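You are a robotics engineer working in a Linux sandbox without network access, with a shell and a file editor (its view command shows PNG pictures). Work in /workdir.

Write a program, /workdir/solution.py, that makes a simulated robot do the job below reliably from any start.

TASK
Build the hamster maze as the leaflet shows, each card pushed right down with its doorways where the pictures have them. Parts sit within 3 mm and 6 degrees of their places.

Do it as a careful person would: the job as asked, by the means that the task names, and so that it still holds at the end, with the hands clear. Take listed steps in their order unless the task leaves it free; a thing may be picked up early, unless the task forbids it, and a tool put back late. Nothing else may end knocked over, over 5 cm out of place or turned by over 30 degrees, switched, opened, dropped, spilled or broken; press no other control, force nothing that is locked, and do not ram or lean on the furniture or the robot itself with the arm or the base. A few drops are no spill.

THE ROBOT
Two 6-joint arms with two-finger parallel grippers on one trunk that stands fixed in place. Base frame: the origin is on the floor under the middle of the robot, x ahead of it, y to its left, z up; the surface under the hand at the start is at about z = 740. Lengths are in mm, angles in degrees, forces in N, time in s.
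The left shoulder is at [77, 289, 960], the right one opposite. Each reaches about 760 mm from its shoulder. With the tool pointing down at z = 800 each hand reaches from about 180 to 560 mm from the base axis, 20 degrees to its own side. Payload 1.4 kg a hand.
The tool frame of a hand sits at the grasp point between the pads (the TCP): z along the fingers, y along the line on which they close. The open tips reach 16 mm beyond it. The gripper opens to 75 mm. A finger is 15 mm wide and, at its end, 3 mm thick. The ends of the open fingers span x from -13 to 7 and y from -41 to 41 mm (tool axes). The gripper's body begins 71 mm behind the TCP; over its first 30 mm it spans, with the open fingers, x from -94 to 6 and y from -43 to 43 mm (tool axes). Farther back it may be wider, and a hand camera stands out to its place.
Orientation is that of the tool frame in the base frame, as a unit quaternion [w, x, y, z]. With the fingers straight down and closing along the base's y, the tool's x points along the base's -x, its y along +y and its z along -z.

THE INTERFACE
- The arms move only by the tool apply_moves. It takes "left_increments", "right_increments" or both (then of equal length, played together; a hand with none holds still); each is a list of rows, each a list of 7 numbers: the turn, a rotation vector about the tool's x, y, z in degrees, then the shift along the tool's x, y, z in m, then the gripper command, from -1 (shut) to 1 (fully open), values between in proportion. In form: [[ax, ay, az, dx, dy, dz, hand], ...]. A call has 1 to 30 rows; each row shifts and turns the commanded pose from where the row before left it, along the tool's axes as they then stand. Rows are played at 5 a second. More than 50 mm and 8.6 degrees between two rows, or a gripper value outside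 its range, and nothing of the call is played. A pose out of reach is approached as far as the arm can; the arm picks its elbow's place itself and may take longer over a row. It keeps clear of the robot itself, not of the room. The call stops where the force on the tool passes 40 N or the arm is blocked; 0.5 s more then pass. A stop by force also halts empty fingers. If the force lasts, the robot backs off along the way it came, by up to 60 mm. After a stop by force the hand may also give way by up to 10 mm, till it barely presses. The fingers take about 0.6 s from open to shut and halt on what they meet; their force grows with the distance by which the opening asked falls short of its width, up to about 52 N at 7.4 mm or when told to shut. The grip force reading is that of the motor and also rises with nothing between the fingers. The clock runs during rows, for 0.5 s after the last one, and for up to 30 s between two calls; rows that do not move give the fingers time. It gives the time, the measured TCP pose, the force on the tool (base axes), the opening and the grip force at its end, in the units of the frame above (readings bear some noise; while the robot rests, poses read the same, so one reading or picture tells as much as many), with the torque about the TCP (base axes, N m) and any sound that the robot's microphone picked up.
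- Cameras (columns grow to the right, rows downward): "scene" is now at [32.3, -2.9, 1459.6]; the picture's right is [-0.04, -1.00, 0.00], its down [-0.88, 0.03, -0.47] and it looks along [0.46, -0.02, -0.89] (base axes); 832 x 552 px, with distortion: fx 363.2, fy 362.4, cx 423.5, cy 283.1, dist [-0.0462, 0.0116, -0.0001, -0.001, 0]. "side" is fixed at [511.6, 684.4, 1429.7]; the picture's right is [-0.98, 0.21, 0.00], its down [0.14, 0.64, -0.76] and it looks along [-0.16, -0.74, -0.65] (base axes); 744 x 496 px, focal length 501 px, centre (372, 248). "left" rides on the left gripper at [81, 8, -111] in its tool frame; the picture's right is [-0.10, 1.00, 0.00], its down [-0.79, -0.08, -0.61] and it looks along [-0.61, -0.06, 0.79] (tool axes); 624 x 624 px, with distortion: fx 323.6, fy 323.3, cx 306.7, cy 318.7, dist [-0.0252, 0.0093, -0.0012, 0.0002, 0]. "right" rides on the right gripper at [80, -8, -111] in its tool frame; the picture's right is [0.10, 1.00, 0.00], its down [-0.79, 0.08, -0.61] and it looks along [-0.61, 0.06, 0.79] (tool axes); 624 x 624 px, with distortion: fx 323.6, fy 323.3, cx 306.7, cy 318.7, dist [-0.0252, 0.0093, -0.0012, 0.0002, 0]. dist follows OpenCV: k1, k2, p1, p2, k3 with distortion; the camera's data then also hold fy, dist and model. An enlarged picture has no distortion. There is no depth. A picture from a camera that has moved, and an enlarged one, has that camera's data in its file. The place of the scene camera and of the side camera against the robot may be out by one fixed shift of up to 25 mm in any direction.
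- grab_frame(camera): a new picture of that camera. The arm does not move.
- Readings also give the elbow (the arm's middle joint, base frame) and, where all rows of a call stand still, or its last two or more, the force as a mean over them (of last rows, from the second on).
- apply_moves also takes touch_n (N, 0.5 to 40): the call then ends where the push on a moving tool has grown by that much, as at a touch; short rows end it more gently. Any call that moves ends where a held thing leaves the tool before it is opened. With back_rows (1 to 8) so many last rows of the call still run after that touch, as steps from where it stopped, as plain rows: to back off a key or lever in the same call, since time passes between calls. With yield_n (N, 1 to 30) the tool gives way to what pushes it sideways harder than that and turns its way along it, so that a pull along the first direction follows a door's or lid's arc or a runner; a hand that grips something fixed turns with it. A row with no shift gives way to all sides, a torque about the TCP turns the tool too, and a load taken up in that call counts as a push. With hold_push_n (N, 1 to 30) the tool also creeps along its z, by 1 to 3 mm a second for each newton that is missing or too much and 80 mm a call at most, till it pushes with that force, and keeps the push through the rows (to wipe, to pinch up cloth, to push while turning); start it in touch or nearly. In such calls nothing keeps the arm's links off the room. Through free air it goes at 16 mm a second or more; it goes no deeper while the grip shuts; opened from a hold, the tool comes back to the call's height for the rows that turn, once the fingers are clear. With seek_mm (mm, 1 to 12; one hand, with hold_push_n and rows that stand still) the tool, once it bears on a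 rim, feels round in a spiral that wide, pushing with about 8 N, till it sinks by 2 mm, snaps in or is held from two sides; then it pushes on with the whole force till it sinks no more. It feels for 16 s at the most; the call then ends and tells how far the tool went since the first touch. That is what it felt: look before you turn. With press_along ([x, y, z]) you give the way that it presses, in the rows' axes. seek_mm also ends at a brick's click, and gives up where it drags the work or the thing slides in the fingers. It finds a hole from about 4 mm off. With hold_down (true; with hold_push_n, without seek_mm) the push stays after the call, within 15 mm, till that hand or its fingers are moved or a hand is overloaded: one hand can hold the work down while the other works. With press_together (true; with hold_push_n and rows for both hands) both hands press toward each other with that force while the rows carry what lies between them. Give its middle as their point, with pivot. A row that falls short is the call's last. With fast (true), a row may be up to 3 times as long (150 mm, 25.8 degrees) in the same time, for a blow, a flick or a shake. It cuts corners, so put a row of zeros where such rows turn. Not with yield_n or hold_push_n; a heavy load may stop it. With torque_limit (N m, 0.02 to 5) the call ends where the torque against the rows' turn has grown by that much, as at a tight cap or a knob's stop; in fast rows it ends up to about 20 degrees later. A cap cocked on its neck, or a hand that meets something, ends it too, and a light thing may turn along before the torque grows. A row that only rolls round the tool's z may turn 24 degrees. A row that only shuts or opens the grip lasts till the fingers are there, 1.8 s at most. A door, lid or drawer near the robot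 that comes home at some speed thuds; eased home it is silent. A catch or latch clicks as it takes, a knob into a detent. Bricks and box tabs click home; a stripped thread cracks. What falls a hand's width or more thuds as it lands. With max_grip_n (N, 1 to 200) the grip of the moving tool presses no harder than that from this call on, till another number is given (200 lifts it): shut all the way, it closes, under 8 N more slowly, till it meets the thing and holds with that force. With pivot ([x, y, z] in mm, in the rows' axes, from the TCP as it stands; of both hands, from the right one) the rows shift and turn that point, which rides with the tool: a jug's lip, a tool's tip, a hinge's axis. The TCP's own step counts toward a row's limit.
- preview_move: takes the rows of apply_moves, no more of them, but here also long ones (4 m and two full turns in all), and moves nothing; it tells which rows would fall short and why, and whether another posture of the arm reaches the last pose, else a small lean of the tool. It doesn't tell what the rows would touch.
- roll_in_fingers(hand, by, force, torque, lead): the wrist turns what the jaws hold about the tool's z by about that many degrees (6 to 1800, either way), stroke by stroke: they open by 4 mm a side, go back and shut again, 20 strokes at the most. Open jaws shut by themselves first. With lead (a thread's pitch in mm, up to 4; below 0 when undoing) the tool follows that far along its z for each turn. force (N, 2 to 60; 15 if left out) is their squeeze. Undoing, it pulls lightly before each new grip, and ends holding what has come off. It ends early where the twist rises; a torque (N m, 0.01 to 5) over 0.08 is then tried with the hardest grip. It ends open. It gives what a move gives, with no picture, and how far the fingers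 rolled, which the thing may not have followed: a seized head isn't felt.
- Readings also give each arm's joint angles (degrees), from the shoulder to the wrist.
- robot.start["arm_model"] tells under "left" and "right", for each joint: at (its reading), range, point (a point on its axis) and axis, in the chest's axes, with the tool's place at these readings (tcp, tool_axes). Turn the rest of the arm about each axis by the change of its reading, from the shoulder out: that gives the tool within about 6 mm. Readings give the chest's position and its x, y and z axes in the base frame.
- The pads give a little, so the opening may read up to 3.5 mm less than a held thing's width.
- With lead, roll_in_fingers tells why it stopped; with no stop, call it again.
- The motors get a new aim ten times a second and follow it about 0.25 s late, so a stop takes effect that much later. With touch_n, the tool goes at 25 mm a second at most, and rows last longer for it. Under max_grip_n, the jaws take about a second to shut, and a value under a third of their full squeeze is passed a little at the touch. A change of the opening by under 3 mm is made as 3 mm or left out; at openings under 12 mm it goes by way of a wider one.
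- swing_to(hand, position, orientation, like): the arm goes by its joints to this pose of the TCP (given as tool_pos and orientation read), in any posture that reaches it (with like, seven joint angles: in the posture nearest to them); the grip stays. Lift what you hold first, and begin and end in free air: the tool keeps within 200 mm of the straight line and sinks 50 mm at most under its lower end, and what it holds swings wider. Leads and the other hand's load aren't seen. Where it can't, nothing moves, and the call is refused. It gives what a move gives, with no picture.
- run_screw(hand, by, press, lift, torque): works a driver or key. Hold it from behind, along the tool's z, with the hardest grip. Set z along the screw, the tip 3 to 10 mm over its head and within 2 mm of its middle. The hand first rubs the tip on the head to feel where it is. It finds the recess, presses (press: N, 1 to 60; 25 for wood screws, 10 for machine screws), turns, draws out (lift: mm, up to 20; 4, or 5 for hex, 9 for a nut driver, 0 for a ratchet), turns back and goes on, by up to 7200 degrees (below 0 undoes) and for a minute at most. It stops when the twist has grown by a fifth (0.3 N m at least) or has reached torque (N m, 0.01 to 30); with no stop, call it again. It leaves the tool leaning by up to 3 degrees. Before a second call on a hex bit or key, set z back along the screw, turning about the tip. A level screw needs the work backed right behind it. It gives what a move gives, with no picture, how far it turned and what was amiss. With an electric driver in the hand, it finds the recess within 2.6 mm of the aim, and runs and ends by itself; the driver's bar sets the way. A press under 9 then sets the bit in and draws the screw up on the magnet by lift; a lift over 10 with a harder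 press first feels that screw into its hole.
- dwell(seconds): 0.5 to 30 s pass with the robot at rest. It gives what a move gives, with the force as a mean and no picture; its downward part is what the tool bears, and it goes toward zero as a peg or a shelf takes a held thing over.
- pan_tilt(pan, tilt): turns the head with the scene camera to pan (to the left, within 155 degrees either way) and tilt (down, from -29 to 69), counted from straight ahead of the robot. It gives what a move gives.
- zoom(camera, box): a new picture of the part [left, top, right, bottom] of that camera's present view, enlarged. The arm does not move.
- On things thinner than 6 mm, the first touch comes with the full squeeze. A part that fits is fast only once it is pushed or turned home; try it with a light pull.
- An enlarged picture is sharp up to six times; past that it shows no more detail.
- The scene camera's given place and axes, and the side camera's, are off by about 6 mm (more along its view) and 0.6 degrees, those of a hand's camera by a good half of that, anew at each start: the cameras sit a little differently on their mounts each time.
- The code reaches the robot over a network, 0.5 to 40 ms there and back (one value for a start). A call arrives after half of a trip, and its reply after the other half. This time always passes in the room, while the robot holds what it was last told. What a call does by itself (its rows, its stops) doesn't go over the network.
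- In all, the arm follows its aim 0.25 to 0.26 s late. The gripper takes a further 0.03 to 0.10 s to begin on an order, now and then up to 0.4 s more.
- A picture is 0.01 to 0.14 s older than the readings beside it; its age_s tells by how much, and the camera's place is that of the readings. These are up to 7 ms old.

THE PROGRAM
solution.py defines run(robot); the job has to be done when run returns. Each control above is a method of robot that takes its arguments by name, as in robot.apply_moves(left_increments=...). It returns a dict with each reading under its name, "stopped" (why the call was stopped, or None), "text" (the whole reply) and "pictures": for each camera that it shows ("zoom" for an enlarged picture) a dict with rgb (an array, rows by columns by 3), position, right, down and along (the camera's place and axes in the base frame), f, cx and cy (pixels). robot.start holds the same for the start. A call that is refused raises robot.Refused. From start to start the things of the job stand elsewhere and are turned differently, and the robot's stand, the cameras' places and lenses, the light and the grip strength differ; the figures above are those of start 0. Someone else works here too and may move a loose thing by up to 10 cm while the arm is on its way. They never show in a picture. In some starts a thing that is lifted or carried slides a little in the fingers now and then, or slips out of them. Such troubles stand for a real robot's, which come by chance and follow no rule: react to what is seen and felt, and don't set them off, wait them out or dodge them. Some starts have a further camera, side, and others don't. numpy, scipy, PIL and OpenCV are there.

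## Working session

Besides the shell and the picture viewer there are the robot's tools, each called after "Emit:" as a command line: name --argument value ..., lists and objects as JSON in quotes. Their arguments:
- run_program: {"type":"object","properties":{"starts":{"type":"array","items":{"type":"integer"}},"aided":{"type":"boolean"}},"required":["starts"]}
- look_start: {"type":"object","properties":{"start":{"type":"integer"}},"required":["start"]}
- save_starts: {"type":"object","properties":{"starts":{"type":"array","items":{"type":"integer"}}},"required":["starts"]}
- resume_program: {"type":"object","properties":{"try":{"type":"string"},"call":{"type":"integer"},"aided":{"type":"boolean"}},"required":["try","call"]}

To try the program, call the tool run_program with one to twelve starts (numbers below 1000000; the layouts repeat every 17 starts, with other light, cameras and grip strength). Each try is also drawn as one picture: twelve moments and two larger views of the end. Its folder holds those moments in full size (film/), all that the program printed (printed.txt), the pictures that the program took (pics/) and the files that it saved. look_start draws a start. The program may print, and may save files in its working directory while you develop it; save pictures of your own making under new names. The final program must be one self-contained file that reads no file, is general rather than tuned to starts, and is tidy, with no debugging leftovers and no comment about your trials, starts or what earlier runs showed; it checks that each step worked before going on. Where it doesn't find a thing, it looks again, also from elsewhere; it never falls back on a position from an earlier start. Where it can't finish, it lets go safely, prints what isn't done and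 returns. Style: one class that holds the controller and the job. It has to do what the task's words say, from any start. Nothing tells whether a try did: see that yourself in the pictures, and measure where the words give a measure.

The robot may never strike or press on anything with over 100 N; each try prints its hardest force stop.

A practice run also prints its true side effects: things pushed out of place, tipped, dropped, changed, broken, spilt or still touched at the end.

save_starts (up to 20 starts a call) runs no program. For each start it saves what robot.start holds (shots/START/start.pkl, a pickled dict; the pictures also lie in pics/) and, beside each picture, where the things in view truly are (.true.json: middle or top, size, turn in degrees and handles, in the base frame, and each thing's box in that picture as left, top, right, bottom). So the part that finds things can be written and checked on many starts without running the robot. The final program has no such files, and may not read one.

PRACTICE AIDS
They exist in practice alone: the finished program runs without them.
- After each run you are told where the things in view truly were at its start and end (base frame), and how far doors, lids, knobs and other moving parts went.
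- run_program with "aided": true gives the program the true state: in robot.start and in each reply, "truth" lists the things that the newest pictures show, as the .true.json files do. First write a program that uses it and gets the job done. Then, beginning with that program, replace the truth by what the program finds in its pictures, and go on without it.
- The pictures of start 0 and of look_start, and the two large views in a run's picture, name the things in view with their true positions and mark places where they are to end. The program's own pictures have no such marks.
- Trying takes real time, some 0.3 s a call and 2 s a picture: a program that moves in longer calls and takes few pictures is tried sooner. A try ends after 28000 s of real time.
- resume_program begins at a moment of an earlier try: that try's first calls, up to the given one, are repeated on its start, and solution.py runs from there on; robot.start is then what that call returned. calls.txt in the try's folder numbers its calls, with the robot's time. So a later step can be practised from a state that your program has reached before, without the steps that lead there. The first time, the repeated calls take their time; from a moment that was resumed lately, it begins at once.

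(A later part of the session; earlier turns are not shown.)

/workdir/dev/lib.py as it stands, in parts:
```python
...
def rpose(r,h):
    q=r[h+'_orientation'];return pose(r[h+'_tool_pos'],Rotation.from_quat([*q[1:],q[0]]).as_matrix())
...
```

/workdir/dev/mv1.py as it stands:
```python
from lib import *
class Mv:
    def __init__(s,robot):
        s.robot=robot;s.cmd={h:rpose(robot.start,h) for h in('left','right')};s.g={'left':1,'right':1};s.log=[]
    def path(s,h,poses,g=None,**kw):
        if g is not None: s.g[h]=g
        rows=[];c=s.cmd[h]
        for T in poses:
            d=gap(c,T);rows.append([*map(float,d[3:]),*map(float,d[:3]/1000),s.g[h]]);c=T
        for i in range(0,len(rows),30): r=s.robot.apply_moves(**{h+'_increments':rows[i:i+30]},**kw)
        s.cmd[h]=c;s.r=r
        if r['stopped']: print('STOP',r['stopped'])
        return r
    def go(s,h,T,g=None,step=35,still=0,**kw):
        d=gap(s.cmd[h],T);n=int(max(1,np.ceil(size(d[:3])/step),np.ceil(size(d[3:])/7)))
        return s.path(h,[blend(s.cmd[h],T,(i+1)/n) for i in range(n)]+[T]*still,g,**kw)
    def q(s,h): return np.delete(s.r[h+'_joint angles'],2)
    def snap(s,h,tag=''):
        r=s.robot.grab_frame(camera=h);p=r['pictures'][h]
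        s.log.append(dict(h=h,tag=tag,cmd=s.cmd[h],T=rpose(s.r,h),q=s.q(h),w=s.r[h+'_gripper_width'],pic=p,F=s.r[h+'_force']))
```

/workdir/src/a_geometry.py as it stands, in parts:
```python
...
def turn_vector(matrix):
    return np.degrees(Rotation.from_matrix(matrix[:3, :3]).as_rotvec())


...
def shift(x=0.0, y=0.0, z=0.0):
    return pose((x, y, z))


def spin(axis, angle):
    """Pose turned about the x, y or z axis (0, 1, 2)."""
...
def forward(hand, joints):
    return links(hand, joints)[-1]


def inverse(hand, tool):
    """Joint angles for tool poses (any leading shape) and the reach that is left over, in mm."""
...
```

```bash
cd /workdir; head -62 runs/008_start3/printed.txt; cd dev; python3 -c "
from lib import *
T=shift(520,20,880)@spin(2,-70)@spin(1,-25)@DOWN
print(inverse('left',T),inverse('left',shift(z=45)@T))"; tail -30 ../runs/008_start3/calls.txt | cut -c1-300 | head -8
```

```text
0 v2 r0 z0 pos [ 1.4  1.7 13. ] lag [ 0.31  1.06  1.27 -1.73  0.2   0.71]
0 v2 r0 z0 pos [ 0.2  2.1 11.5] lag [ 0.31  1.06  0.87 -1.53  0.2   0.71]
0 v2 r1 z0 pos [ 2.1  0.7 14.2] lag [ 0.32  1.2   1.27 -1.77  0.2   0.62]
0 v2 r2 z0 pos [ 3.2  0.  14.9] lag [ 0.23  1.25  1.36 -1.81  0.2   0.63]
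0 v2 r-1 z0 pos [ 0.4  1.1 10.3] lag [ 0.21  0.52  1.57 -1.69  0.2   0.61]
0 v2 r0 z-2 pos [0.5 1.3 9. ] lag [ 0.21  0.85  1.18 -1.73  0.2   0.61]
0 v2 r0 z-4 pos [0.7 0.8 7.7] lag [ 0.21  0.85  1.29 -1.73  0.2   0.61]
0 v2 r0 z-6 pos [1.  0.5 6.6] lag [ 0.21  0.94  1.39 -1.73  0.2   0.61]
0 v2 r0 z-8 pos [0.7 0.2 4.6] lag [ 0.11  1.04  1.29 -1.63  0.2   0.51]
0 v4 r0 z0 pos [-0.3  1.4  9.9] lag [ 0.21  0.66  1.17 -1.83  0.2   0.61]
0 v4 r0 z0 pos [-0.3  1.3  9.7] lag [ 0.21  0.66  1.17 -1.73  0.2   0.51]
0 v4 r1 z0 pos [ 1.2  0.6 12.2] lag [ 0.22  0.9   1.37 -1.87  0.2   0.52]
0 v4 r2 z0 pos [ 2.4 -0.5 14.5] lag [ 0.23  1.15  1.56 -2.01  0.2   0.53]
0 v4 r-1 z0 pos [-0.5  1.5  9.3] lag [ 0.21  0.42  1.37 -1.79  0.2   0.51]
0 v4 r0 z-2 pos [-0.6  1.   8.2] lag [ 0.11  0.75  1.08 -1.63  0.2   0.51]
0 v4 r0 z-4 pos [0.4 0.5 7.6] lag [ 0.11  0.85  1.39 -1.73  0.2   0.51]
0 v4 r0 z-6 pos [1.8 0.2 6.8] lag [ 0.21  0.84  1.59 -1.73  0.2   0.51]
0 v4 r0 z-8 pos [1.5 0.5 5.6] lag [ 0.21  0.94  1.59 -2.03  0.2   0.51]
0 v10 r0 z0 pos [-0.9  1.7  9.8] lag [ 0.21  0.56  1.17 -1.93  0.2   0.51]
0 v10 r0 z0 pos [-2.1  1.7  9. ] lag [ 0.11  0.66  0.97 -1.93  0.2   0.51]
0 v10 r1 z0 pos [ 1.   0.1 13.4] lag [ 0.12  0.8   1.77 -2.27  0.2   0.52]
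0 v10 r2 z0 pos [ 1.   0.6 13. ] lag [ 0.23  1.05  1.26 -2.11  0.2   0.53]
0 v10 r-1 z0 pos [-2.2  2.4  8.4] lag [ 0.21  0.32  1.27 -2.09  0.2   0.51]
0 v10 r0 z-2 pos [0.3 0.7 8.3] lag [ 0.11  0.65  1.28 -1.63  0.2   0.51]
0 v10 r0 z-4 pos [-0.1  0.7  6.9] lag [ 0.11  0.75  1.29 -1.83  0.2   0.51]
0 v10 r0 z-6 pos [0.2 0.3 6.5] lag [ 0.11  0.84  1.49 -2.03  0.2   0.41]
0 v10 r0 z-8 pos [-1.3  0.9  2.8] lag [ 0.11  0.94  0.89 -1.83  0.2   0.41]
again pos [-0.7  1.5  9.3] lag [ 0.21  0.56  1.17 -1.83  0.2   0.41]
step -2 pos [0.3 0.6 8.5] lag [ 0.21  0.65  1.38 -1.73  0.2   0.41]
step -4 pos [0.8 0.6 6.8] lag [ 0.21  0.75  1.29 -1.63  0.2   0.41]
step -6 pos [ 1.7 -0.2  6.2] lag [ 0.11  0.84  1.49 -1.73  0.2   0.41]
step -8 pos [0.3 0.6 3.7] lag [ 0.11  0.94  1.19 -1.73  0.2   0.41]
step -10 pos [0.  0.6 1.8] lag [ 0.11  1.05  0.98 -1.62  0.2   0.41]
step -12 pos [1.1 0.  1.2] lag [ 0.11  1.15  1.26 -1.62  0.2   0.41]
step -14 pos [ 1.3  0.4 -0.9] lag [ 0.21  1.26  1.15 -1.61  0.2   0.41]
step -16 pos [ 2.  -0.2 -1.7] lag [ 0.11  1.27  1.33 -1.6   0.2   0.41]
step -18 pos [ 1.4 -0.5 -3.9] lag [ 0.11  1.29  1.3  -1.69  0.2   0.41]
step -20 pos [ 0.7  0.3 -6.3] lag [ 0.11  1.41  0.97 -1.58  0.2   0.41]
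again pos [-1.4  1.3  6.6] lag [ 0.11  0.26  0.97 -1.63  0.2   0.41]
neutral pos [-0.9  1.5  6.7] lag [0.1 0.  0.  0.1 0.  0.1]
pulse 1 [ 0.   0.  -0.1  0.1  0.   0. ]
pulse 1.5 [0. 0. 0. 0. 0. 0.]
pulse 2 [ 0.1  0.2 -0.1  0.1  0.   0. ]
pulse 2.3 [ 0.   0.5 -0.3  0.1  0.   0. ]
pulse 2.6 [-0.1  0.7 -0.5  0.2  0.   0. ]
pulse 2.9 [ 0.   0.7 -0.7  0.2  0.   0. ]
pulse 3.2 [ 0.   1.3 -0.9  0.4  0.   0.2]
pulse 3.5 [ 0.   1.5 -1.2  0.4  0.2  0.2]
pulse 4 [ 0.   1.7 -0.9  0.5  0.2  0.2]
pulse -1 [0.  0.  0.  0.1 0.  0. ]
pulse -1.5 [ 0.   0.   0.  -0.1  0.   0. ]
pulse -2 [0. 0. 0. 0. 0. 0.]
pulse -2.3 [0.  0.  0.7 0.  0.  0. ]
pulse -2.6 [-0.1  0.   0.4  0.   0.   0. ]
pulse -2.9 [-0.1 -0.1  0.7 -0.1 -0.1 -0.1]
pulse -3.2 [-0.1 -0.3  0.8 -0.1 -0.1 -0.2]
pulse -3.5 [-0.1 -0.4  0.7 -0.1 -0.3 -0.4]
pulse -4 [-0.2 -1.2  1.3 -0.5 -0.4 -0.4]
1 v2 r0 z0 pos [-2.1  4.  -4.9] lag [ 0.02 -1.25  1.53 -1.83 -0.83 -0.62]
1 v2 r0 z0 pos [ -3.1   4.  -12.8] lag [ 0.02 -2.35  2.03 -2.13 -0.83 -0.62]
1 v2 r1 z0 pos [ -2.1   3.3 -14.3] lag [ 0.02 -3.13  3.15 -2.87 -0.72 -0.62]
1 v2 r2 z0 pos [-0.7  1.8 -9. ] lag [-0.08 -2.7   3.55 -3.1  -0.72 -0.61]
(array([ 29.22,  55.85,  45.43,  59.27,  73.97, -38.02]), np.float64(19.57753927483259)) (array([ 29.22,  60.13,  26.9 ,  73.52,  73.97, -38.02]), np.float64(3.388234432855711))
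70 186.1 s apply_moves
71 186.8 s apply_moves
72 187.5 s apply_moves
73 188.2 s apply_moves
74 188.9 s apply_moves
75 189.6 s apply_moves
76 190.3 s apply_moves
77 191.1 s apply_moves
```

```bash
cd /workdir; cat > solution.py <<'EOF'
import sys; sys.path.insert(0,'/workdir/dev')
from mv1 import *
def run(robot):
    m=Mv(robot);h='left';L=[]
    def rec(tag,text=False):
        r=m.r;e=dict(tag=tag,qc=inverse(h,m.cmd[h])[0],q=m.q(h),T=rpose(r,h),t=r['time_s'],F=r['left_force'],M=r['left_ft_torque']);L.append(e)
        print(tag,'t',e['t'],'pos',e['T'][:3,3],'cmd',m.cmd[h][:3,3],'lag',e['qc']-e['q'],'F',e['F'],e['M'],r['stopped'],[k for k in r if k not in robot.start])
        if text: print('   TEXT',[l for l in r['text'].split('\n') if not l.startswith(('left_','right_','chest','head','time'))])
    def swing(T):
        q=Rotation.from_matrix(T[:3,:3]).as_quat();m.r=robot.swing_to(hand=h,position=T[:3,3],orientation=[q[3],*q[:3]]);m.cmd[h]=T
    m.go('right',shift(300,-400,980)@DOWN)
    T=shift(520,20,880)@spin(2,-70)@spin(1,-25)@DOWN
    m.go(h,T);rec('far')
    for z in(10,20,30,35,40,45,50,55):
        d=gap(T,shift(z=z)@T);r=robot.preview_move(left_increments=[[*d[3:],*(d[:3]/1000),1]]);print(z,inverse(h,shift(z=z)@T),r['text'][:400])
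    rng=np.random.default_rng(0)
    for i in range(25):
        T=shift(*(np.array([400,60,920])+rng.uniform(-1,1,3)*[40,80,30]))@spin(2,rng.uniform(-60,20))@spin(1,rng.uniform(-15,15))@DOWN
        m.go(h,T,still=3*(i%2));rec('rand')
    A=shift(393,10,860)@DOWN
    m.go(h,A,g=-1);rec('A')
    swing(A);rec('swing same',1)
    swing(shift(z=-3)@A);rec('swing -3',1)
    swing(shift(z=-20)@A);rec('swing -20',1)
    m.path(h,[m.cmd[h]]*2);rec('still')
    def down(n,d,**kw): return m.path(h,[shift(z=-d*(i+1))@m.cmd[h] for i in range(n)],**kw)
    for tn in(3,8):
        swing(shift(z=-50)@A);rec('low')
        down(20,3,touch_n=tn);rec(f'touch {tn}',1)
        m.path(h,[m.cmd[h]]*3);rec('still')
        down(3,-10);rec('up30')
    for hp in(2,6):
        swing(shift(z=-50)@A);rec('low')
        m.path(h,[m.cmd[h]]*15,hold_push_n=hp);rec(f'push {hp}',1)
        m.path(h,[m.cmd[h]]*10,hold_push_n=hp);rec(f'push {hp}',1)
        m.path(h,[m.cmd[h]]*3);rec('still')
        down(3,-10);rec('up30')
    swing(shift(z=-60)@A);rec('low')
    m.path(h,[m.cmd[h]]*15,hold_push_n=6,seek_mm=4);rec(f'seek',1)
    m.path(h,[m.cmd[h]]*3);rec('still')
    down(3,-10);rec('up30')
    pickle.dump(L,open('log.pkl','wb'))
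EOF
```

```text
(no output)
```

Emit:
run_program --starts '[3]'

```text
start 3: the program ran to its end; ended at 109 s after 62 calls; force stops 0; side effects: maze base is still touched; picture: runs/009_start3/film.png
truly, at the start (base frame, mm): striped hurdle middle [283.0, 306.0, 766.0], turned -61.0 degrees; striped hurdle middle [413.0, 229.0, 766.0], turned -27.0 degrees; purple treat cup middle [374.0, 418.0, 751.0], turned 50.0 degrees; blue maze card middle [438.0, 200.0, 785.0], turned 0.0 degrees; yellow maze card middle [438.0, 262.0, 785.0], turned 0.0 degrees; pink maze card middle [458.0, -222.0, 785.0], turned 0.0 degrees; white maze card middle [458.0, -274.0, 785.0], turned 0.0 degrees; orange maze card middle [458.0, -170.0, 785.0], turned 0.0 degrees; green start gate middle [498.0, -335.0, 795.0], turned -90.0 degrees; red goal gate middle [423.0, -335.0, 795.0], turned -90.0 degrees; black maze flag middle [523.0, 337.0, 814.0], turned -90.0 degrees
truly, at the end (base frame, mm): striped hurdle middle [283.0, 306.0, 766.0], turned -61.0 degrees; striped hurdle middle [413.0, 229.0, 766.0], turned -27.0 degrees; purple treat cup middle [374.0, 418.0, 751.0], turned 50.0 degrees; blue maze card middle [438.0, 200.0, 785.0], turned 0.0 degrees; yellow maze card middle [438.0, 262.0, 785.0], turned 0.0 degrees; pink maze card middle [458.0, -222.0, 785.0], turned 0.0 degrees; white maze card middle [458.0, -274.0, 785.0], turned 0.0 degrees; orange maze card middle [458.0, -170.0, 785.0], turned 0.0 degrees; green start gate middle [498.0, -335.0, 795.0], turned -90.0 degrees; red goal gate middle [423.0, -335.0, 795.0], turned -90.0 degrees; black maze flag middle [523.0, 337.0, 814.0], turned -90.0 degrees; maze base middle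 [423.0, 10.0, 788.0], turned -90.0 degrees; hamster maze kit board middle [423.0, 10.0, 758.0], turned -90.0 degrees; hamster maze leaflet middle [737.0, -42.0, 873.0], turned -94.0 degrees
, 0.01, -0.05] None ['left_mean force', 'right_mean force', "left joints allow a turn about the tool's z of"]
up30 t 76.9 pos [393.3   5.2 781.3] cmd [393.  10. 840.] lag [-0.13 -4.21 -5.83 10.94  1.    0.67] F [-1.3, -0.3, -1.5] [-0.19, -0.07, -0.08] None ["left joints allow a turn about the tool's z of"]
low t 77.7 pos [386.   10.7 788.9] cmd [393.  10. 810.] lag [-0.13 -2.26 -1.18  1.74  1.    0.67] F [-0.6, 1.2, -4.2] [-0.22, -0.04, -0.09] None []
push 6 t 81.2 pos [393.9   4.4 780.1] cmd [393.  10. 810.] lag [-0.13 -2.46 -2.38  5.94  1.    0.67] F [-1.5, 0.6, 4.2] [0.03, 0.13, -0.12] None ['left_mean force', 'right_mean force', "left joints allow a turn about the tool's z of"]
   TEXT ["left joints allow a turn about the tool's z of: [160.0, -80.0]"]
push 6 t 83.7 pos [394.    4.6 779.6] cmd [393.  10. 810.] lag [-0.13 -2.56 -2.38  6.04  1.    0.67] F [0.2, 0.1, 9.0] [0.14, 0.11, -0.05] None ['left_mean force', 'right_mean force', "left joints allow a turn about the tool's z of"]
   TEXT ["left joints allow a turn about the tool's z of: [160.0, -80.0]"]
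still t 84.8 pos [394.    4.6 779.6] cmd [393.  10. 810.] lag [-0.13 -2.56 -2.38  6.04  1.    0.67] F [0.4, -0.6, 9.5] [0.11, 0.01, -0.06] None ['left_mean force', 'right_mean force', "left joints allow a turn about the tool's z of"]
up30 t 85.9 pos [393.7   4.8 780.7] cmd [393.  10. 840.] lag [-0.13 -4.21 -5.93 11.14  1.    0.67] F [0.9, -1.4, 0.8] [-0.07, -0.08, -0.05] None ["left joints allow a turn about the tool's z of"]
low t 86.7 pos [387.5   9.8 784.3] cmd [393.  10. 800.] lag [-0.13 -1.59 -1.05  1.54  1.    0.67] F [-2.4, 1.6, -3.3] [-0.2, -0.06, -0.02] None []
seek t 106.4 pos [394.3   4.2 779.4] cmd [393.  10. 800.] lag [-0.03 -2.79  0.25  2.74  1.5   0.37] F [-3.4, 3.0, 9.2] [0.03, -0.02, 0.05] None ['left_mean force', 'right_mean force', "left joints allow a turn about the tool's z of", 'the left tool went since the first touch']
   TEXT ["left joints allow a turn about the tool's z of: [160.0, -80.0]", 'the left tool went since the first touch: [0.3, 0.0, -0.1]']
still t 107.5 pos [394.3   4.1 779.4] cmd [393.  10. 800.] lag [-0.03 -2.79  0.25  2.74  1.5   0.37] F [-3.8, 1.9, 9.2] [-0.02, -0.04, 0.05] None ['left_mean force', 'right_mean force', "left joints allow a turn about the tool's z of"]
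up30 t 108.6 pos [394.    4.4 780.8] cmd [393.  10. 830.] lag [ 0.07 -4.67 -2.91  7.68  1.5   0.27] F [-2.0, 2.0, 0.6] [-0.12, -0.07, -0.04] None ["left joints allow a turn about the tool's z of"]
```

```bash
cd /workdir; grep -v '^rand' runs/009_start3/printed.txt | cut -c1-520
```

```text
far t 4.7 pos [527.8  20.8 888. ] cmd [520.  20. 880.] lag [ 0.12  1.55 -1.57  2.67 -1.43 -1.52] F [-11.9, 6.2, -2.4] [0.05, -0.14, 0.09] None ["left joints allow a turn about the tool's z of"]
10 (array([ 29.22,  56.13,  42.63,  61.79,  73.97, -38.02]), np.float64(16.2845502120079)) every row is in reach
20 (array([ 29.22,  56.66,  39.35,  64.54,  73.97, -38.02]), np.float64(12.814430859727054)) every row is in reach
30 (array([ 29.22,  57.54,  35.4 ,  67.62,  73.97, -38.02]), np.float64(9.170817769599125)) every row is in reach
35 (array([ 29.22,  58.16,  33.04,  69.35,  73.97, -38.02]), np.float64(7.2851085566952065)) every row is in reach
40 (array([ 29.22,  58.99,  30.29,  71.28,  73.97, -38.02]), np.float64(5.357422998930474)) every row is in reach
45 (array([ 29.22,  60.13,  26.9 ,  73.52,  73.97, -38.02]), np.float64(3.388234432855711)) every row is in reach
50 (array([ 29.22,  61.95,  22.14,  76.47,  73.97, -38.02]), np.float64(1.3780190669705235)) every row is in reach
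55 (array([ 29.22,  65.53,  13.76,  81.26,  73.97, -38.02]), np.float64(-0.6727444531219362)) every row is in reach
A t 49.7 pos [348.   32.6 816.2] cmd [393.  10. 860.] lag [ -3.73  21.46 -46.91  41.55   9.7   60.67] F [-4.4, 5.6, 0.2] [0.03, 0.17, -0.12] None ["left joints allow a turn about the tool's z of"]
swing same t 50.9 pos [397.8   1.4 865.9] cmd [393.  10. 860.] lag [-0.23  1.76 -1.51  3.55  1.6   3.57] F [-9.3, 7.5, -1.2] [-0.17, -0.06, -0.08] None []
   TEXT []
swing -3 t 51.6 pos [391.8   5.2 865.5] cmd [393.  10. 857.] lag [-0.13  1.66 -1.01  1.04  1.3   0.97] F [-8.7, 6.1, -0.4] [-0.14, -0.03, -0.09] None []
   TEXT []
swing -20 t 52.4 pos [390.7   6.  856.5] cmd [393.  10. 840.] lag [-0.23  1.59  0.87 -1.46  1.3   0.87] F [0.7, -0.1, 3.4] [0.02, 0.15, -0.09] None []
   TEXT []
still t 53.3 pos [391.1   5.7 855.8] cmd [393.  10. 840.] lag [-0.23  1.59  0.77 -1.26  1.3   0.87] F [0.8, 0.1, 3.0] [0.0, 0.15, -0.13] None ['left_mean force', 'right_mean force', "left joints allow a turn about the tool's z of"]
low t 54.0 pos [387.6   8.2 823.7] cmd [393.  10. 810.] lag [-0.23  1.44  0.42 -1.96  1.3   0.87] F [0.3, 0.0, 2.6] [-0.02, 0.22, -0.11] None []
STOP stopped in row 18 (left hand): the force on the tool changed by as much as was asked; the commanded pose now lies on the row's line, as far along as the tool got
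touch 3 t 58.1 pos [393.6   2.6 780.8] cmd [393.  10. 750.] lag [-0.33  2.97  1.88 -3.66  1.3   0.87] F [-1.3, -0.2, 0.1] [-0.1, -0.07, -0.03] stopped in row 18 (left hand): the force on the tool changed by as much as was asked; the commanded pose now lies on the row's line, as far along as the tool got ["left joints allow a turn about the tool's z of", 'stopped in row 18 (left hand)']
   TEXT ["left joints allow a turn about the tool's z of: [160.0, -80.0]", "stopped in row 18 (left hand): the force on the tool changed by as much as was asked; the commanded pose now lies on the row's line, as far along as the tool got"]
still t 59.2 pos [393.6   2.6 780.9] cmd [393.  10. 750.] lag [-0.33  2.97  1.88 -3.66  1.3   0.87] F [-0.3, 0.3, 0.3] [-0.02, -0.05, -0.01] None ['left_mean force', 'right_mean force', "left joints allow a turn about the tool's z of"]
up30 t 60.3 pos [386.7   8.4 787. ] cmd [393.  10. 780.] lag [-0.33  0.33  0.85 -2.09  1.3   0.87] F [-0.2, 0.4, -4.2] [-0.07, -0.07, -0.01] None ["left joints allow a turn about the tool's z of"]
low t 61.1 pos [384.8  11.1 790.4] cmd [393.  10. 810.] lag [-0.23 -1.96 -1.28  1.44  1.    0.87] F [-1.4, 0.0, -3.3] [-0.18, -0.08, -0.05] None []
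STOP stopped in row 20 (left hand): the force on the tool changed by as much as was asked; the commanded pose now lies on the row's line, as far along as the tool got
touch 8 t 65.8 pos [393.    3.4 780.6] cmd [393.  10. 750.] lag [-0.33  3.17  1.38 -3.46  1.2   0.87] F [0.6, -1.2, 1.3] [-0.03, -0.08, -0.01] stopped in row 20 (left hand): the force on the tool changed by as much as was asked; the commanded pose now lies on the row's line, as far along as the tool got ["left joints allow a turn about the tool's z of", 'stopped in row 20 (left hand)']
   TEXT ["left joints allow a turn about the tool's z of: [160.0, -80.0]", "stopped in row 20 (left hand): the force on the tool changed by as much as was asked; the commanded pose now lies on the row's line, as far along as the tool got"]
still t 66.9 pos [393.    3.4 780.7] cmd [393.  10. 750.] lag [-0.33  3.17  1.38 -3.46  1.2   0.87] F [0.2, -0.2, 0.3] [-0.04, -0.09, 0.01] None ['left_mean force', 'right_mean force', "left joints allow a turn about the tool's z of"]
up30 t 68.0 pos [386.4   8.9 786.7] cmd [393.  10. 780.] lag [-0.23  0.53  0.25 -1.79  1.2   0.87] F [0.3, 0.8, -5.0] [-0.08, -0.08, 0.0] None ["left joints allow a turn about the tool's z of"]
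low t 68.7 pos [385.6  10.9 790.6] cmd [393.  10. 810.] lag [-0.13 -1.86 -1.48  1.74  1.    0.87] F [0.0, -0.5, -4.3] [-0.17, -0.08, -0.09] None []
push 2 t 72.2 pos [393.7   4.6 780.7] cmd [393.  10. 810.] lag [-0.23 -2.46 -2.38  5.84  1.    0.77] F [0.1, -0.7, 3.5] [0.0, 0.14, -0.11] None ['left_mean force', 'right_mean force', "left joints allow a turn about the tool's z of"]
   TEXT ["left joints allow a turn about the tool's z of: [160.0, -80.0]"]
push 2 t 74.7 pos [394.1   4.2 779.9] cmd [393.  10. 810.] lag [-0.13 -2.46 -2.38  6.04  1.    0.77] F [-0.5, 0.6, 6.5] [0.03, 0.02, -0.11] None ['left_mean force', 'right_mean force', "left joints allow a turn about the tool's z of"]
   TEXT ["left joints allow a turn about the tool's z of: [160.0, -80.0]"]
still t 75.8 pos [394.1   4.2 779.9] cmd [393.  10. 810.] lag [-0.13 -2.46 -2.38  6.04  1.    0.77] F [-0.9, -0.5, 6.0] [0.02, 0.01, -0.05] None ['left_mean force', 'right_mean force', "left joints allow a turn about the tool's z of"]
up30 t 76.9 pos [393.3   5.2 781.3] cmd [393.  10. 840.] lag [-0.13 -4.21 -5.83 10.94  1.    0.67] F [-1.3, -0.3, -1.5] [-0.19, -0.07, -0.08] None ["left joints allow a turn about the tool's z of"]
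low t 77.7 pos [386.   10.7 788.9] cmd [393.  10. 810.] lag [-0.13 -2.26 -1.18  1.74  1.    0.67] F [-0.6, 1.2, -4.2] [-0.22, -0.04, -0.09] None []
push 6 t 81.2 pos [393.9   4.4 780.1] cmd [393.  10. 810.] lag [-0.13 -2.46 -2.38  5.94  1.    0.67] F [-1.5, 0.6, 4.2] [0.03, 0.13, -0.12] None ['left_mean force', 'right_mean force', "left joints allow a turn about the tool's z of"]
   TEXT ["left joints allow a turn about the tool's z of: [160.0, -80.0]"]
push 6 t 83.7 pos [394.    4.6 779.6] cmd [393.  10. 810.] lag [-0.13 -2.56 -2.38  6.04  1.    0.67] F [0.2, 0.1, 9.0] [0.14, 0.11, -0.05] None ['left_mean force', 'right_mean force', "left joints allow a turn about the tool's z of"]
   TEXT ["left joints allow a turn about the tool's z of: [160.0, -80.0]"]
still t 84.8 pos [394.    4.6 779.6] cmd [393.  10. 810.] lag [-0.13 -2.56 -2.38  6.04  1.    0.67] F [0.4, -0.6, 9.5] [0.11, 0.01, -0.06] None ['left_mean force', 'right_mean force', "left joints allow a turn about the tool's z of"]
up30 t 85.9 pos [393.7   4.8 780.7] cmd [393.  10. 840.] lag [-0.13 -4.21 -5.93 11.14  1.    0.67] F [0.9, -1.4, 0.8] [-0.07, -0.08, -0.05] None ["left joints allow a turn about the tool's z of"]
low t 86.7 pos [387.5   9.8 784.3] cmd [393.  10. 800.] lag [-0.13 -1.59 -1.05  1.54  1.    0.67] F [-2.4, 1.6, -3.3] [-0.2, -0.06, -0.02] None []
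seek t 106.4 pos [394.3   4.2 779.4] cmd [393.  10. 800.] lag [-0.03 -2.79  0.25  2.74  1.5   0.37] F [-3.4, 3.0, 9.2] [0.03, -0.02, 0.05] None ['left_mean force', 'right_mean force', "left joints allow a turn about the tool's z of", 'the left tool went since the first touch']
   TEXT ["left joints allow a turn about the tool's z of: [160.0, -80.0]", 'the left tool went since the first touch: [0.3, 0.0, -0.1]']
still t 107.5 pos [394.3   4.1 779.4] cmd [393.  10. 800.] lag [-0.03 -2.79  0.25  2.74  1.5   0.37] F [-3.8, 1.9, 9.2] [-0.02, -0.04, 0.05] None ['left_mean force', 'right_mean force', "left joints allow a turn about the tool's z of"]
up30 t 108.6 pos [394.    4.4 780.8] cmd [393.  10. 830.] lag [ 0.07 -4.67 -2.91  7.68  1.5   0.27] F [-2.0, 2.0, 0.6] [-0.12, -0.07, -0.04] None ["left joints allow a turn about the tool's z of"]
```

```bash
cd /workdir; grep '^rand' runs/009_start3/printed.txt | cut -c1-260 | sed "s/\"left joints allow a turn about the tool's z of\"//; s/'left_mean force', 'right_mean force',//"
```

```text
rand t 6.1 pos [461.9  16.1 894.3] cmd [410.96  23.17 892.46] lag [ 4.91  6.08 -7.44 16.82  7.24 10.26] F [-7.1, 6.5, -1.0] [-0.16, -0.05, -0.08] None ['left hand out of reach, approached as far as the arm can', 
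rand t 6.9 pos [456.8  22.9 890.2] cmd [433.02  77.06 933.77] lag [-7.16  2.75 -8.74 23.26  1.18 37.22] F [3.3, -2.8, 2.0] [-0.07, 0.04, -0.09] None ['left hand out of reach, approached as far as the arm can', ]
rand t 8.6 pos [376.1 -29.9 891.8] cmd [425.27 -19.56 941.44] lag [ -7.07  27.24 -54.84  44.08   2.2   33.92] F [7.1, -8.3, 1.2] [0.04, 0.15, 0.07] None []
rand t 10.7 pos [441.8  97.7 845.6] cmd [374.05 118.11 922.49] lag [ 2.63 -5.43 -9.26 25.78 10.98 43.81] F [8.1, -4.4, -1.7] [0.13, 0.08, 0.11] None [ ]
rand t 12.5 pos [350.1  19.6 857.7] cmd [362.27  -0.11 930.24] lag [ -1.22  19.17 -47.7   42.94   5.43  42.9 ] F [0.5, 1.7, -4.2] [-0.2, -0.1, -0.12] None []
rand t 14.6 pos [470.1 104.9 890.8] cmd [390.69 139.55 948.85] lag [-1.36 -5.99 -1.29 22.67  7.11 40.73] F [-11.3, 3.6, -3.4] [-0.01, -0.19, 0.11] None [ ]
rand t 15.9 pos [423.7   5.8 870.6] cmd [415.08  42.23 898.11] lag [ -4.     9.8  -22.98  29.63   8.11  40.02] F [-0.2, -0.5, 3.7] [0.16, 0.04, -0.05] None []
rand t 17.6 pos [404.5  49.1 881. ] cmd [384.82  57.73 943.37] lag [  1.1    4.57 -22.06  32.24  11.78  43.84] F [6.5, -4.1, 1.5] [0.12, 0.08, -0.03] None [ ]
rand t 19.5 pos [403.2  19.3 881.2] cmd [405.72  31.5  925.66] lag [ -1.62  17.26 -39.5   37.6    8.96  37.7 ] F [-6.2, 5.2, 0.0] [0.09, 0.02, 0.08] None []
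rand t 21.4 pos [412.8 -18.7 894.7] cmd [431.22  16.35 927.39] lag [ -6.91  26.24 -50.34  45.7    1.47  35.11] F [-8.9, 9.6, -1.8] [-0.17, 0.0, 0.03] None [ ]
rand t 22.5 pos [403.9   0.8 892.8] cmd [422.97  18.3  942.59] lag [ -3.44  25.74 -57.19  43.14   7.31  38.  ] F [6.4, -6.5, 0.9] [0.2, 0.06, 0.1] None []
rand t 24.2 pos [393.4  52.1 869.2] cmd [372.02  52.05 937.78] lag [  4.8    3.24 -22.63  27.67  17.69  46.34] F [6.9, -4.1, -0.5] [0.15, 0.04, 0.0] None [ ]
rand t 25.8 pos [387.5  -3.1 853.4] cmd [392.36  11.76 895.45] lag [ -1.26  13.39 -33.6   38.26  12.63  42.24] F [-6.7, 6.2, -0.5] [-0.15, -0.06, -0.08] None []
rand t 27.5 pos [394.9  -2.3 887.7] cmd [413.76  11.92 946.53] lag [ -1.2   16.11 -41.69  39.27  14.28  38.73] F [0.7, -1.7, -4.0] [-0.02, -0.13, 0.11] None [ ]
rand t 29.4 pos [480.2  69.  865. ] cmd [410.33 128.34 916.42] lag [-2.82 -9.82  4.62 21.2  12.1  41.55] F [-10.5, 4.3, -1.1] [-0.16, -0.04, -0.07] None []
rand t 30.9 pos [422.7  59.1 887.5] cmd [394.02  79.23 949.71] lag [  0.24   1.09 -16.15  28.42  12.05  42.95] F [6.6, -4.0, 1.1] [-0.03, 0.16, -0.12] None [ ]
rand t 31.8 pos [423.8  23.3 878. ] cmd [420.62  59.59 921.76] lag [ -2.8    7.53 -23.21  29.95  11.73  37.13] F [-8.5, 5.6, -0.6] [0.0, 0.17, 0.04] None []
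rand t 34.5 pos [461.   49.6 894.4] cmd [418.76  93.78 945.92] lag [ -2.46  17.45 -41.26  43.74   5.84  39.05] F [1.0, -0.1, 0.4] [-0.17, -0.03, 0.08] None [ ]
rand t 36.5 pos [493.6  52.1 868.6] cmd [434.19 134.87 890.88] lag [-12.03 -11.16  21.9    8.43  -1.8   52.72] F [-6.0, 3.7, 0.9] [0.01, -0.17, -0.08] None ['left hand out of reach, approached as far as the arm can', "left joints allow a turn about the tool's 
rand t 38.6 pos [361.5  17.2 907. ] cmd [436.58   3.8  948.36] lag [ -9.69  31.12 -59.24  42.27  -0.94  54.09] F [7.9, -6.6, 1.9] [0.2, 0.02, -0.07] None [ ]
rand t 39.7 pos [347.7  56.1 881.2] cmd [398.4   17.18 938.11] lag [  0.12  25.36 -53.01  43.66  14.88  61.99] F [6.0, -5.1, 0.5] [0.19, 0.01, 0.0] None []
rand t 43.0 pos [393.2  57.2 905.8] cmd [403.11  50.84 945.86] lag [ -2.33  47.53 -89.54  67.72   4.66  58.73] F [-1.9, 3.6, -0.3] [-0.19, -0.03, 0.06] None [ ]
rand t 43.9 pos [333.2  21.6 890.2] cmd [409.15 -15.46 933.15] lag [ -7.88  51.39 -93.14  65.34   1.04  56.63] F [2.5, -3.5, 1.7] [0.08, 0.09, -0.1] None []
rand t 47.0 pos [458.4  85.6 851.8] cmd [401.02 128.66 893.96] lag [ 2.22 -5.9  -4.62 25.82 26.04 60.95] F [-7.1, 2.5, 0.6] [0.18, 0.06, -0.02] None [ ]
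rand t 48.5 pos [388.5  69.2 894.1] cmd [387.54  48.85 947.96] lag [  4.23  18.85 -42.39  40.5   19.92  63.46] F [6.4, -2.3, -1.1] [-0.2, -0.05, 0.02] None []
```

```bash
cd /workdir/dev; cat > t9.py <<'EOF'
from lib import *
L=pickle.load(open('../runs/009_start3/log.pkl','rb'))
def jac(h,q):
    T=forward(h,q);return np.array([np.r_[(forward(h,q+.01*a)[:3,3]-T[:3,3]),turn_vector(forward(h,q+.01*a)@inv(T))]/.01 for a in np.eye(6)]).T
X=[];Y=[]
for i,e in enumerate(L):
    if e['tag'] in('far','low') or e['tag'].startswith('swing'):
        J=jac('left',e['q']);tau=J[:3].T@e['F']*180/np.pi/1000+J[3:].T@e['M'];X.append(e['qc']-e['q']);Y.append(tau);print(e['tag'],X[-1],tau)
X=np.array(X);Y=np.array(Y)
for j in range(6): print(j,np.polyfit(X[:,j],Y[:,j],1),np.std(Y[:,j]-np.polyval(np.polyfit(X[:,j],Y[:,j],1),X[:,j])))
from t3 import grav
EOF
sed -i '/^from t3/d' t9.py; python3 t9.py; python3 - <<'EOF'
import pickle
r=pickle.load(open('/workdir/shots/3/start.pkl','rb'))
print({k:v for k,v in r['pictures']['left'].items() if k!='rgb'});print([k for k in r])
print(r['arm_model']['left'])
EOF
```

```text
far [ 0.12  1.55 -1.57  2.67 -1.43 -1.52] [0.33 2.13 3.68 3.22 0.03 0.4 ]
swing same [-0.23  1.76 -1.51  3.55  1.6   3.57] [ 0.33  1.49  3.31  2.71 -0.05 -0.38]
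swing -3 [-0.13  1.66 -1.01  1.04  1.3   0.97] [ 0.63  1.06  2.81  2.43 -0.17 -0.35]
swing -20 [-0.23  1.59  0.87 -1.46  1.3   0.87] [-0.08 -1.37 -0.78  0.09 -0.12 -0.08]
low [-0.23  1.44  0.42 -1.96  1.3   0.87] [ 0.02 -0.96 -0.45  0.2  -0.2  -0.1 ]
low [-0.23 -1.96 -1.28  1.44  1.    0.87] [ 0.45  1.38  0.83 -0.05 -0.14 -0.05]
low [-0.13 -1.86 -1.48  1.74  1.    0.87] [ 0.25  1.56  0.58 -0.42 -0.02 -0.07]
low [-0.13 -2.26 -1.18  1.74  1.    0.67] [-0.13  1.78  1.05 -0.06  0.07 -0.15]
low [-0.13 -1.59 -1.05  1.54  1.    0.67] [ 0.19  1.71  1.41  0.39 -0.06 -0.09]
0 [0.45 0.29] 0.23083031511003235
1 [-0.31  0.99] 1.0484161077322034
2 [-1.33  0.23] 1.000917532370953
3 [0.4  0.49] 1.1491683448601806
4 [-0.05 -0.03] 0.07571371504905867
5 [-0.15  0.03] 0.1063051214437377
{'position': array([ 140.5,  515.2, 1091.2]), 'right': array([0.0857, 0.9963, 0.0014]), 'down': array([ 0.7964, -0.0694,  0.6007]), 'along': array([ 0.5987, -0.0503, -0.7994]), 'f': 323.6, 'cx': 306.7, 'cy': 318.7, 'fy': 323.3, 'dist': array([-0.0252,  0.0093, -0.0012,  0.0002,  0.    ]), 'model': 'radial', 'age_s': 0.043}
['stopped', 'text', 'time_s', 'left_tool_pos', 'left_orientation', 'left_force', 'left_ft_torque', 'left_gripper_width', 'left_grip_force', 'left_joint angles', 'left_elbow', 'right_tool_pos', 'right_orientation', 'right_force', 'right_ft_torque', 'right_gripper_width', 'right_grip_force', 'right_joint angles', 'right_elbow', 'chest position', 'chest axes', 'head pan, tilt', 'pictures', 'arm_model']
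{'at': [-45.55, 4.56, 0.0, 100.17, 75.63, 90.64, -44.82], 'range': [[-148.0, 173.0], [-88.0, 118.0], [0.0, 0.0], [2.0, 175.0], [-88.0, 88.0], [2.0, 178.0], [-118.0, 118.0]], 'point': [[60.0, 300.0, -40.9], [74.0, 314.3, 0.0], [74.0, 314.3, 0.0], [88.7, 329.3, 263.2], [265.4, 509.3, 258.9], [292.7, 537.2, 184.6], [264.6, 509.1, 149.6]], 'axis': [[0.0, 0.0, -1.0], [-0.7139, 0.7003, 0.0], [0.0, 0.0, 0.0], [-0.7139, 0.7003, 0.0], [-0.7139, 0.7003, 0.0], [0.7003, 0.7138, -0.0063], [0.0123, -0.0033, 0.9999]], 'slides': [False, False, False, False, False, False, False], 'tcp': [219.0, 509.0, 19.1], 'tool_axes': [[-0.9998, -0.0128, 0.0123], [-0.0127, 0.9999, 0.0034], [-0.0123, 0.0033, -0.9999]]}
```

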